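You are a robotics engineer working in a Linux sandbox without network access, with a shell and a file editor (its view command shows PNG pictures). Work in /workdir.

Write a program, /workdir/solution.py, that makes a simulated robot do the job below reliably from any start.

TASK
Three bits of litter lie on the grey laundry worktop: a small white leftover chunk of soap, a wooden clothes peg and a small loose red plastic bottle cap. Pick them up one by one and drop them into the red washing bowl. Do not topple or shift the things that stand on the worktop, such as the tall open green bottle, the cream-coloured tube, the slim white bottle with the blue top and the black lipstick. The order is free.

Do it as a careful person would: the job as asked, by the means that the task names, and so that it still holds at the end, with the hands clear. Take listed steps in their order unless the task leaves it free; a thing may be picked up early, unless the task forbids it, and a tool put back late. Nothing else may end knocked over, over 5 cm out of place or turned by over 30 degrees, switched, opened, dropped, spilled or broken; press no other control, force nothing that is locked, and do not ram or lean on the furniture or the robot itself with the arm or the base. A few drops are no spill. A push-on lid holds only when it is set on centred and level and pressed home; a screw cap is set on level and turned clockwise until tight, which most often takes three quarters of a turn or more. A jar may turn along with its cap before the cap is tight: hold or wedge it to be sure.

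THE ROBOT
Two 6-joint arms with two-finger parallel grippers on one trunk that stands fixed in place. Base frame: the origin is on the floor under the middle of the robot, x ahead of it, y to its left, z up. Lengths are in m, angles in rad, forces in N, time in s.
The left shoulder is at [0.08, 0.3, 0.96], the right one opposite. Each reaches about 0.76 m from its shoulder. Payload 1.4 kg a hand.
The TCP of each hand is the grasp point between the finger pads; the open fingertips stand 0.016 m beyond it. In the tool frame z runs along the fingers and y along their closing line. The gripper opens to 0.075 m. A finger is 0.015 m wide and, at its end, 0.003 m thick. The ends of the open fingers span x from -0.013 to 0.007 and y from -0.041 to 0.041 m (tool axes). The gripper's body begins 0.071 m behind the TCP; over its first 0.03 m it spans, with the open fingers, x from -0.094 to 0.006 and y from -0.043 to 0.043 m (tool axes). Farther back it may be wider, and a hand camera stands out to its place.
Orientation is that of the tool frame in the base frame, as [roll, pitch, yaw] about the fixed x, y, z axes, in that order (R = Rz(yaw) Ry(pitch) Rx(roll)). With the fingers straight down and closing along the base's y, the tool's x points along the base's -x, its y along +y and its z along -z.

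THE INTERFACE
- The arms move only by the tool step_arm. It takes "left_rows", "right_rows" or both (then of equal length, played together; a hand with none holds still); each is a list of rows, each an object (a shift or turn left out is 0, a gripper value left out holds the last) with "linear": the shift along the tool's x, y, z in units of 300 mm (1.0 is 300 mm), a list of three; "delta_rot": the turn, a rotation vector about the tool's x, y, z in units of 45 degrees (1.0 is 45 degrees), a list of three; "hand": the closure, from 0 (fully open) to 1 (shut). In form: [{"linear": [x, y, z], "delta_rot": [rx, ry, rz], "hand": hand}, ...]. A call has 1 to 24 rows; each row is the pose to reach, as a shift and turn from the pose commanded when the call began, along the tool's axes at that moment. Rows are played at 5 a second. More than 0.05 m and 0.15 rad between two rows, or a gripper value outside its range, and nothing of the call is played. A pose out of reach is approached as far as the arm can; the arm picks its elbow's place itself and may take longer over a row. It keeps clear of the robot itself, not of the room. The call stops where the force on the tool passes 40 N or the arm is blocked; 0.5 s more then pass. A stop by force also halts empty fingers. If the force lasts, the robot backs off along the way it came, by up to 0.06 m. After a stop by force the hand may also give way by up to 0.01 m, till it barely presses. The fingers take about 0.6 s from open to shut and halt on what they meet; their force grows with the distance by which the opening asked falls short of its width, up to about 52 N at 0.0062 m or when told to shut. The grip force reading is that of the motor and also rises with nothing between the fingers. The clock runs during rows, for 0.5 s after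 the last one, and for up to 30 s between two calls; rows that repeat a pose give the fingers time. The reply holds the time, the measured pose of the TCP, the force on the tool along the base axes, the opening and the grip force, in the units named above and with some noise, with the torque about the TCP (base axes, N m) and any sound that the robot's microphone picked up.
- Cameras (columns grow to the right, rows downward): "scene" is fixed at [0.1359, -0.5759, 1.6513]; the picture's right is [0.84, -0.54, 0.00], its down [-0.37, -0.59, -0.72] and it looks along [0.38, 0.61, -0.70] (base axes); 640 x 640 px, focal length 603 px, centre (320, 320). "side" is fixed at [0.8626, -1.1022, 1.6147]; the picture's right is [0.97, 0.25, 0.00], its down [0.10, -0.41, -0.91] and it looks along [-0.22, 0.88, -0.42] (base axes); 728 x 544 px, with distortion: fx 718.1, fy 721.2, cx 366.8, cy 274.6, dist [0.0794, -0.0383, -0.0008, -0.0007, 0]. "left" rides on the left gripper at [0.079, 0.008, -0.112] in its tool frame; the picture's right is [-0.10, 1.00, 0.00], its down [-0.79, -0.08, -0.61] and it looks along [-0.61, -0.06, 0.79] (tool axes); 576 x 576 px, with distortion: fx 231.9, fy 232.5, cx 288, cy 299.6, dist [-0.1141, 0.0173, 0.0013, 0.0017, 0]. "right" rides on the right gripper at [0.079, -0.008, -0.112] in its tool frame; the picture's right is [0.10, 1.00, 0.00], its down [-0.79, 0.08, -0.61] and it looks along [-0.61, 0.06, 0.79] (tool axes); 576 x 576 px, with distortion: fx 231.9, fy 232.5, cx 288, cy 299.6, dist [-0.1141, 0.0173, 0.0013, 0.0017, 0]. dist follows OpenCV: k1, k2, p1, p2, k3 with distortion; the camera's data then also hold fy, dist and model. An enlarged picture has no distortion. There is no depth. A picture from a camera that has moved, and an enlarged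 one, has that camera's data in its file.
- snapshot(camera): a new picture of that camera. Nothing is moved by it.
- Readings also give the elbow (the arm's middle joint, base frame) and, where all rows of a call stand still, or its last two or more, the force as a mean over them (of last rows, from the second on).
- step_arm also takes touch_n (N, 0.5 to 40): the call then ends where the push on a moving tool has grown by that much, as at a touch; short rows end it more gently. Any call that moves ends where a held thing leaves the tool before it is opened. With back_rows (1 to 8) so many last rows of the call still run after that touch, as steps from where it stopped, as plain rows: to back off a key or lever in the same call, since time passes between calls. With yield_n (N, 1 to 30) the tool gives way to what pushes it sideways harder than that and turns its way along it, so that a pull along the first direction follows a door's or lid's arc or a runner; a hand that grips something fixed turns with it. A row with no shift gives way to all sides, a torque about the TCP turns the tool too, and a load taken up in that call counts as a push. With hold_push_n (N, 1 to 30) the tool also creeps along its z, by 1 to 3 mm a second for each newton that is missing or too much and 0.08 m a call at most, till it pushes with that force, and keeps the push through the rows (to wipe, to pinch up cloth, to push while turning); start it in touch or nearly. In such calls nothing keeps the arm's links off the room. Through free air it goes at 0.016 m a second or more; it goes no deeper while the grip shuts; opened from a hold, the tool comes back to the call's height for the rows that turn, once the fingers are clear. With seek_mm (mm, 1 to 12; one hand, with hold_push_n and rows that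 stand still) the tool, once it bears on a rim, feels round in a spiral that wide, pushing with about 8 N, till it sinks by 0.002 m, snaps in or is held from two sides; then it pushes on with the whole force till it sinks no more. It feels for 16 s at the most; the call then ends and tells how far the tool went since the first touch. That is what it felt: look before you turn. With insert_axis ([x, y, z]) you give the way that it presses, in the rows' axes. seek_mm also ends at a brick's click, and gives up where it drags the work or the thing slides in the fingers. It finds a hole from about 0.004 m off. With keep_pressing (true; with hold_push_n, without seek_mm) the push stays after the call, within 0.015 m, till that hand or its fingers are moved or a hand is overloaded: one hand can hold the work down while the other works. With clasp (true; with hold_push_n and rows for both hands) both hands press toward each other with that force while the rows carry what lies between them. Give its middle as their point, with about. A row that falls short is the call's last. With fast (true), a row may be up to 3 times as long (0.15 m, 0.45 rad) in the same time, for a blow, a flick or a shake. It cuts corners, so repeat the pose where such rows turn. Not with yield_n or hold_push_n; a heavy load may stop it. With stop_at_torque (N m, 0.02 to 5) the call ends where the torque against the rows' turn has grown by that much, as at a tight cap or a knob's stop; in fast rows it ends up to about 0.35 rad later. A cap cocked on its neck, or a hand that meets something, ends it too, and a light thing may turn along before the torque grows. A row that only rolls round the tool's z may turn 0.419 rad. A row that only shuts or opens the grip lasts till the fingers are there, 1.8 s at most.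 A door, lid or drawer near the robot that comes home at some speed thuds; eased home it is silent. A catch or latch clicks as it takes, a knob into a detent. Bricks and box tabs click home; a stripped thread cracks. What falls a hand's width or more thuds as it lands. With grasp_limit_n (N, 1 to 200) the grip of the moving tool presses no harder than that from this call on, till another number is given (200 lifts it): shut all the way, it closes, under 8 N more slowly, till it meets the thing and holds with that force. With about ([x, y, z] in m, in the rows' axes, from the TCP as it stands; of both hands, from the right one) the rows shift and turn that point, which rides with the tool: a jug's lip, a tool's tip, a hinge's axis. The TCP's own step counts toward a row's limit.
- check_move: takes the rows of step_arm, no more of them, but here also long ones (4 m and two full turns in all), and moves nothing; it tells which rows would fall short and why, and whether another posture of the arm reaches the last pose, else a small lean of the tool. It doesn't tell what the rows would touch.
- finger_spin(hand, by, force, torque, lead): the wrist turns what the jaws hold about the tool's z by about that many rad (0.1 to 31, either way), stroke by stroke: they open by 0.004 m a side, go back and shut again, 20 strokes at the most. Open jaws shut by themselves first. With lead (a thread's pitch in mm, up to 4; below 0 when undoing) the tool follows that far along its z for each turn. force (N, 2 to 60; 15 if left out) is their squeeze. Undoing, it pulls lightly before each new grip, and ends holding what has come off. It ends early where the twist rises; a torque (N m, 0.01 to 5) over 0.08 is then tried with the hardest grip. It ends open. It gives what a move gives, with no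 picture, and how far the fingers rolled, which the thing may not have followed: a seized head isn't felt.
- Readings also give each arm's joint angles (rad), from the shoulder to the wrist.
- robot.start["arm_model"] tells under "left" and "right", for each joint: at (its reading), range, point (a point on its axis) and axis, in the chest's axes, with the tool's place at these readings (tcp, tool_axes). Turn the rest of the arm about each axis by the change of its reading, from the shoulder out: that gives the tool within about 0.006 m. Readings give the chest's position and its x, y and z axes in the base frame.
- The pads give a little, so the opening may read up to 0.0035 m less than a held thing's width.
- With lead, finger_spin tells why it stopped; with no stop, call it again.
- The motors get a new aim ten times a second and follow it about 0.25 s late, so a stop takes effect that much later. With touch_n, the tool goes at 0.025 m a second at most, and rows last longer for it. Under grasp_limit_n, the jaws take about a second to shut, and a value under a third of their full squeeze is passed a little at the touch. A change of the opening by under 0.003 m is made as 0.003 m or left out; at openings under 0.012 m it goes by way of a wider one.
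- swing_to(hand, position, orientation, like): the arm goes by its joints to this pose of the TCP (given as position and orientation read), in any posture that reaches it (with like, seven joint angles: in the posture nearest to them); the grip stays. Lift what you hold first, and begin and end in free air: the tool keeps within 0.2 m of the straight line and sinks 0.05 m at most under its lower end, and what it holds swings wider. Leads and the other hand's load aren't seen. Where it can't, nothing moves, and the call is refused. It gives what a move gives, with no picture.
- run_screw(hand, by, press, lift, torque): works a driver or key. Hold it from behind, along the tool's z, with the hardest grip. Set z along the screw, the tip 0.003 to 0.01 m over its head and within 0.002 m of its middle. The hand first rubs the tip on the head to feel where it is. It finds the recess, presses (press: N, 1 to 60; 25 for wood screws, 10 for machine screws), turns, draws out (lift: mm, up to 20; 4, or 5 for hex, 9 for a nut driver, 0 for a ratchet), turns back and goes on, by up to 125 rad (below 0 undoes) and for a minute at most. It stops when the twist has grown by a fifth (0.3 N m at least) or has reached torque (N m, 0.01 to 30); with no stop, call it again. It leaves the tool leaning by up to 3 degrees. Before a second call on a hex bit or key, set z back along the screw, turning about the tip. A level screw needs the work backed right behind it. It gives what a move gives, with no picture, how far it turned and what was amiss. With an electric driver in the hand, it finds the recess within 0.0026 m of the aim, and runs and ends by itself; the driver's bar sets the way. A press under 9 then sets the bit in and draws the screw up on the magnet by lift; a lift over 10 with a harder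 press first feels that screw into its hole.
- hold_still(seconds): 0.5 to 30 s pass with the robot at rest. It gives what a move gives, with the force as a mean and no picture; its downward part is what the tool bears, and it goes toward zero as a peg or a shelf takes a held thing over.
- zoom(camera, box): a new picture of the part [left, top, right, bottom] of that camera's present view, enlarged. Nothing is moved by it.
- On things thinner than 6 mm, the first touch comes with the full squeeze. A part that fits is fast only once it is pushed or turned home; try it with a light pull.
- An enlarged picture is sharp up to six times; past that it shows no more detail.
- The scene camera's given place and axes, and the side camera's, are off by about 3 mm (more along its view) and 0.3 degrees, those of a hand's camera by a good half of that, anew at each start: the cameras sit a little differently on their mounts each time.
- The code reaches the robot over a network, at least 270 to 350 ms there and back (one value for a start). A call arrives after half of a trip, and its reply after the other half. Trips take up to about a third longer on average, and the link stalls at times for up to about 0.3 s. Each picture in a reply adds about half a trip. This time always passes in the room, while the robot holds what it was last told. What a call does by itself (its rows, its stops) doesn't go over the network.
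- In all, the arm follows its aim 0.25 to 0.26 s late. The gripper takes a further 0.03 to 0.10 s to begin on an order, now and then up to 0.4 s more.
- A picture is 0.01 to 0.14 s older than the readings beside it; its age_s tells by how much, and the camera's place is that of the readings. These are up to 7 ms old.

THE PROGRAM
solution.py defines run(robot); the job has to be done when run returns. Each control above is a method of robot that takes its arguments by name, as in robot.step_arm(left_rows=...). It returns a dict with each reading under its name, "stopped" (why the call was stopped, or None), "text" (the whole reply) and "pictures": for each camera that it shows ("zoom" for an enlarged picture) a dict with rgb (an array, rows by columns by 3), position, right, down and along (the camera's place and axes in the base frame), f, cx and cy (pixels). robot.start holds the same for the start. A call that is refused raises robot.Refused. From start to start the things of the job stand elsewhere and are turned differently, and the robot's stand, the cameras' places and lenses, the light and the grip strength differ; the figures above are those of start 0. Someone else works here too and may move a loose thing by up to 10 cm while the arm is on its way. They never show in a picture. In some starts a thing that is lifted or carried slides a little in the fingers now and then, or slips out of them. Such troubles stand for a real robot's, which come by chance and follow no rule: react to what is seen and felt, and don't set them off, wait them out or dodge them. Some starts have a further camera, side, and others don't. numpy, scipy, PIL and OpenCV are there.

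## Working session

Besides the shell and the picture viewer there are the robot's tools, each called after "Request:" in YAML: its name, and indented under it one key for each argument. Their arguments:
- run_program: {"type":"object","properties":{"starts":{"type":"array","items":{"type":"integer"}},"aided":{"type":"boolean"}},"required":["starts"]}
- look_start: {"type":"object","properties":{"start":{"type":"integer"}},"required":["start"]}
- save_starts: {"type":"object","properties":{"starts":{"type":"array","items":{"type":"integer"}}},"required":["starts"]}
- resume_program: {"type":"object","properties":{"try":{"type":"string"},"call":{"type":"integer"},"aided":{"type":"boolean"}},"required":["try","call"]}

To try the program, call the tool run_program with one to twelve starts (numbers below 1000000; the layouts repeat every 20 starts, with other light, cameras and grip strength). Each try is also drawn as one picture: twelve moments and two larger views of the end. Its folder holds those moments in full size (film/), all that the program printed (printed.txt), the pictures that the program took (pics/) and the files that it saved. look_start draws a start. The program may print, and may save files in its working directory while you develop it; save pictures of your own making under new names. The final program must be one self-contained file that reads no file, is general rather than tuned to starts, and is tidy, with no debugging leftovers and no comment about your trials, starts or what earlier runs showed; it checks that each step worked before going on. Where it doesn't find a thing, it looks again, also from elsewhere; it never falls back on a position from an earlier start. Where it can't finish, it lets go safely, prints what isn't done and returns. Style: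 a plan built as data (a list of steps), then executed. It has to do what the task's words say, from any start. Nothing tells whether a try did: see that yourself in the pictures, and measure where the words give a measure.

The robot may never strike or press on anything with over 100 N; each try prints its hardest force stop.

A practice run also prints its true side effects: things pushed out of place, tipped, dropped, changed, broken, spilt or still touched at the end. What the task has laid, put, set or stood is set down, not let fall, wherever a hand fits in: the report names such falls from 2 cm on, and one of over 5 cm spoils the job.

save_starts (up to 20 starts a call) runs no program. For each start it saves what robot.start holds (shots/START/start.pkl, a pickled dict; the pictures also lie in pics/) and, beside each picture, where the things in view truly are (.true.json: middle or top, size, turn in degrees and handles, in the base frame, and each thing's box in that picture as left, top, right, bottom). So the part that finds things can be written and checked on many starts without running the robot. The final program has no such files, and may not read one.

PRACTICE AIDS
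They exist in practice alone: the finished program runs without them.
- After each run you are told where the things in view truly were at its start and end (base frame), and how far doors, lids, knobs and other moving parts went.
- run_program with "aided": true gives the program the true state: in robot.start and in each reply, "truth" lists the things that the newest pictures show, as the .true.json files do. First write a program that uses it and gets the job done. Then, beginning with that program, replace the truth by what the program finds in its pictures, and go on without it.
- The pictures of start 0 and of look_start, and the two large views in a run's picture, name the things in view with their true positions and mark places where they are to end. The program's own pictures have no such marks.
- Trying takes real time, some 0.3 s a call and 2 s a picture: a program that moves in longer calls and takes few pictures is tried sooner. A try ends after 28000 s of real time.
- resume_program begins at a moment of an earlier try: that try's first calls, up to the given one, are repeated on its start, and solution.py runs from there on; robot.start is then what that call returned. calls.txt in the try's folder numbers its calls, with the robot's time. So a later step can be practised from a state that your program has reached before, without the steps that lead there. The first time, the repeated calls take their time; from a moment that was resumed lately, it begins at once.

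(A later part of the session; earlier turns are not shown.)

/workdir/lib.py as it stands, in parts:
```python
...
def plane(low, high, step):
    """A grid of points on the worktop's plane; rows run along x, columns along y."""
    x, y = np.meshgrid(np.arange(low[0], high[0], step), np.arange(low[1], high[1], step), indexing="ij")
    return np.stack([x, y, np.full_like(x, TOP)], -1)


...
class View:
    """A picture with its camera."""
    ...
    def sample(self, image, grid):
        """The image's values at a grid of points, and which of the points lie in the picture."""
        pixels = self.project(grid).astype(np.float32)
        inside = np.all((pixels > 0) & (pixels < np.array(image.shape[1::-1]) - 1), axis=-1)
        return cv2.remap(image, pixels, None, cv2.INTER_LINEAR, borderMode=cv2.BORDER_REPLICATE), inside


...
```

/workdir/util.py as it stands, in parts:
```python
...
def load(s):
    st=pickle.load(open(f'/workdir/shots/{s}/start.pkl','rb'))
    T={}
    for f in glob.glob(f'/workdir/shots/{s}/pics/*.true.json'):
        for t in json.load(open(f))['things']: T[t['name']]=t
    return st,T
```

```bash
cd /workdir; cat > /tmp/mont.py <<'E'
import json, numpy as np, cv2, sys
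from PIL import Image
sys.path.insert(0,'/workdir')
import lib
cases=[("018_start2527",["007_scene","021_right","025_right","031_scene"]),
("018_start2643",["087_scene","092_right","096_right","102_scene"]),
("017_start463",["007_scene","022_right","026_right","033_scene"]),
("017_start826",["007_scene","022_right","026_right","032_scene"]),
("017_start947",["007_scene","021_right","025_right","031_scene"])]
rows=[]
for run,names in cases:
    row=[]
    for n in names:
        im=np.array(Image.open(f"runs/{run}/pics/{n}.png").convert("RGB"))
        if "scene" in n:
            d=json.load(open(f"runs/{run}/pics/{n}.json")) if __import__('os').path.exists(f"runs/{run}/pics/{n}.json") else json.load(open(f"runs/{run}/pics/000_scene.json"))
            d["rgb"]=im
            try:
                v=lib.View(d)
                g=lib.plane((0.42,-0.45),(0.9,0.2),0.002)
                im=v.sample(v.rgb,g)[0][::-1,::-1].astype(np.uint8).copy()
            except Exception as e:
                print(e, list(d))
        else:
            im=im[100:480,60:516]
        im=cv2.resize(im,(325,240),interpolation=cv2.INTER_AREA)
        cv2.putText(im,f"{run[4:]} {n}",(3,14),cv2.FONT_HERSHEY_SIMPLEX,0.45,(255,255,0),1)
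        row.append(im)
    rows.append(np.hstack(row))
Image.fromarray(np.vstack(rows)).save("/tmp/moved.png")
E
python3 /tmp/mont.py
```

```text
(no output)
```

View /tmp/moved.png

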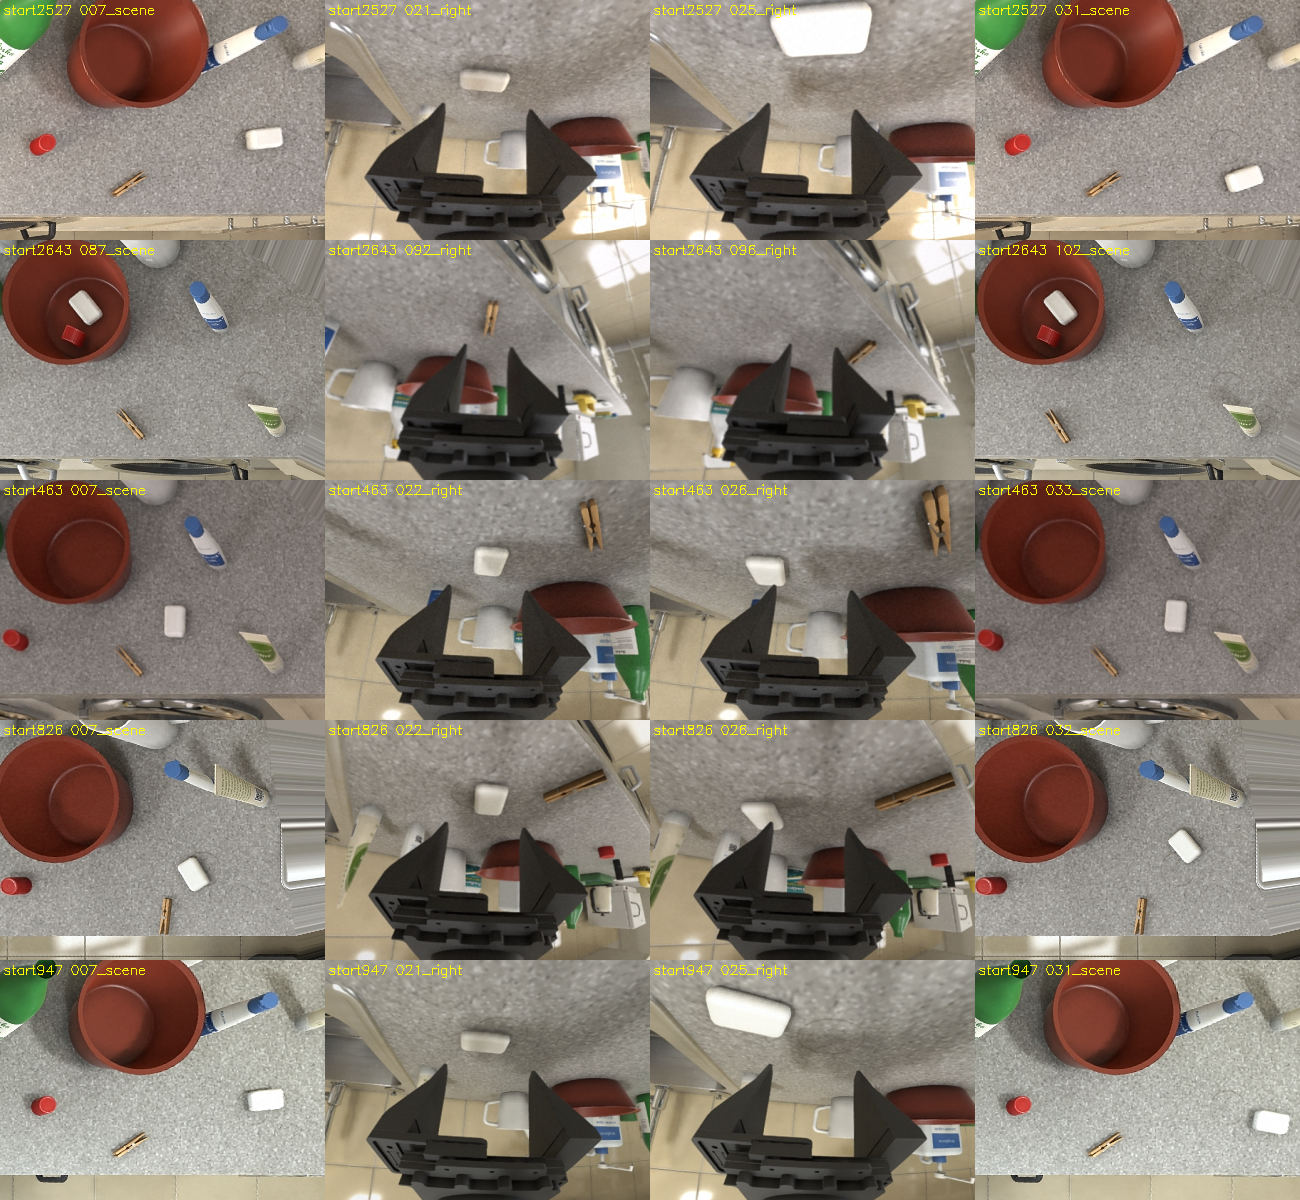

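```bash
cd /workdir; cat > /tmp/ends.py <<'E'
import glob, numpy as np, cv2
from PIL import Image
tiles=[]
for d in sorted(glob.glob("runs/017_*"))+sorted(glob.glob("runs/018_*")):
    f=sorted(glob.glob(d+"/film/*.png"))[-1]
    im=cv2.resize(np.array(Image.open(f).convert("RGB")),(260,260),interpolation=cv2.INTER_AREA)
    cv2.putText(im,d.split("_")[1],(3,14),cv2.FONT_HERSHEY_SIMPLEX,0.5,(255,255,0),1)
    tiles.append(im)
Image.fromarray(np.vstack([np.hstack(tiles[i:i+6]) for i in range(0,24,6)])).save("/tmp/ends.png")
E
python3 /tmp/ends.py; grep -nE "open\(|import |truth|pickle|imwrite|\.save|np\.load" solution.py; md5sum solution.py runs/018_start2886/solution.py runs/017_start100/solution.py; grep -h Setback runs/01[78]_*/printed.txt | sort | uniq -c; python3 -m pyflakes solution.py 2>&1 | head
```

```text
7:from collections import namedtuple
9:import cv2
10:import numpy as np
11:from scipy import ndimage
12:from scipy.spatial.transform import Rotation
521:    """One arm: its readings, the pose last commanded, and how far the readings are off the truth.
146db9f78f3a1aea27308ad74f905465  solution.py
146db9f78f3a1aea27308ad74f905465  runs/018_start2886/solution.py
146db9f78f3a1aea27308ad74f905465  runs/017_start100/solution.py
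      1 Setback while drawing back: the soap has slipped out of the fingers
      1 Setback with the peg: the peg is not where it was
      1 Setback with the soap: stopped in row 7 (right hand): the held thing left the tool; the commanded pose is now the measured one
      1 Setback with the soap: stopped in row 9 (left hand): the held thing left the tool; the commanded pose is now the measured one
      4 Setback with the soap: the soap is not where it was
python3.13: No module named pyflakes
```

View /tmp/ends.png

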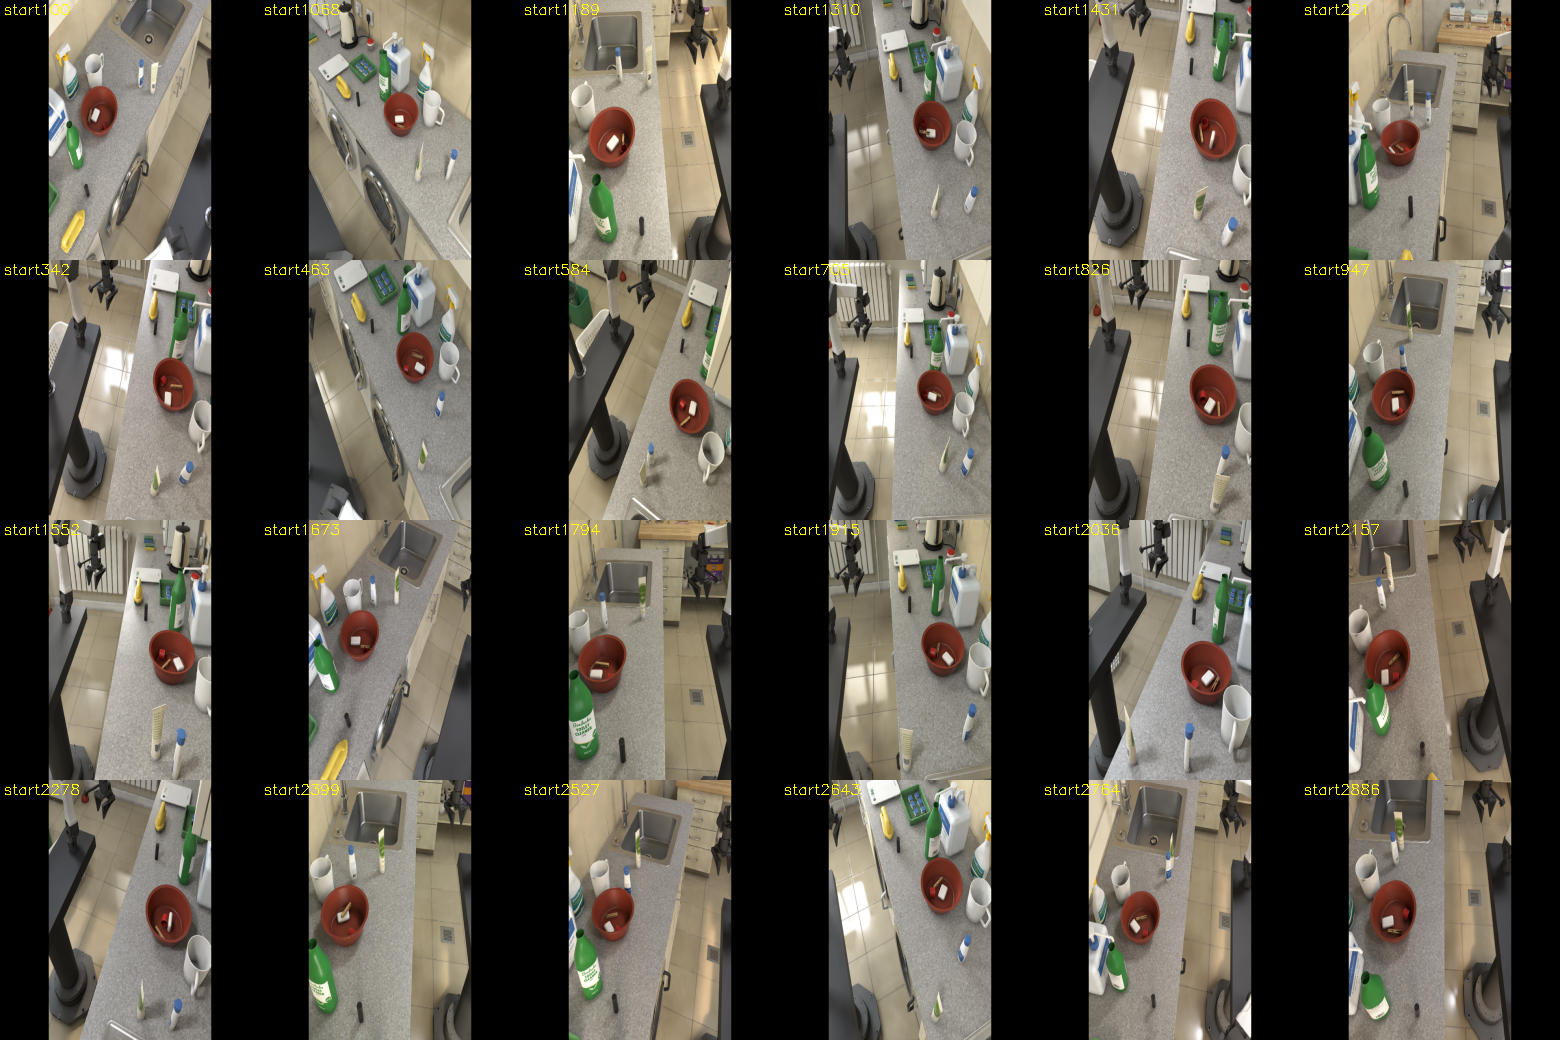

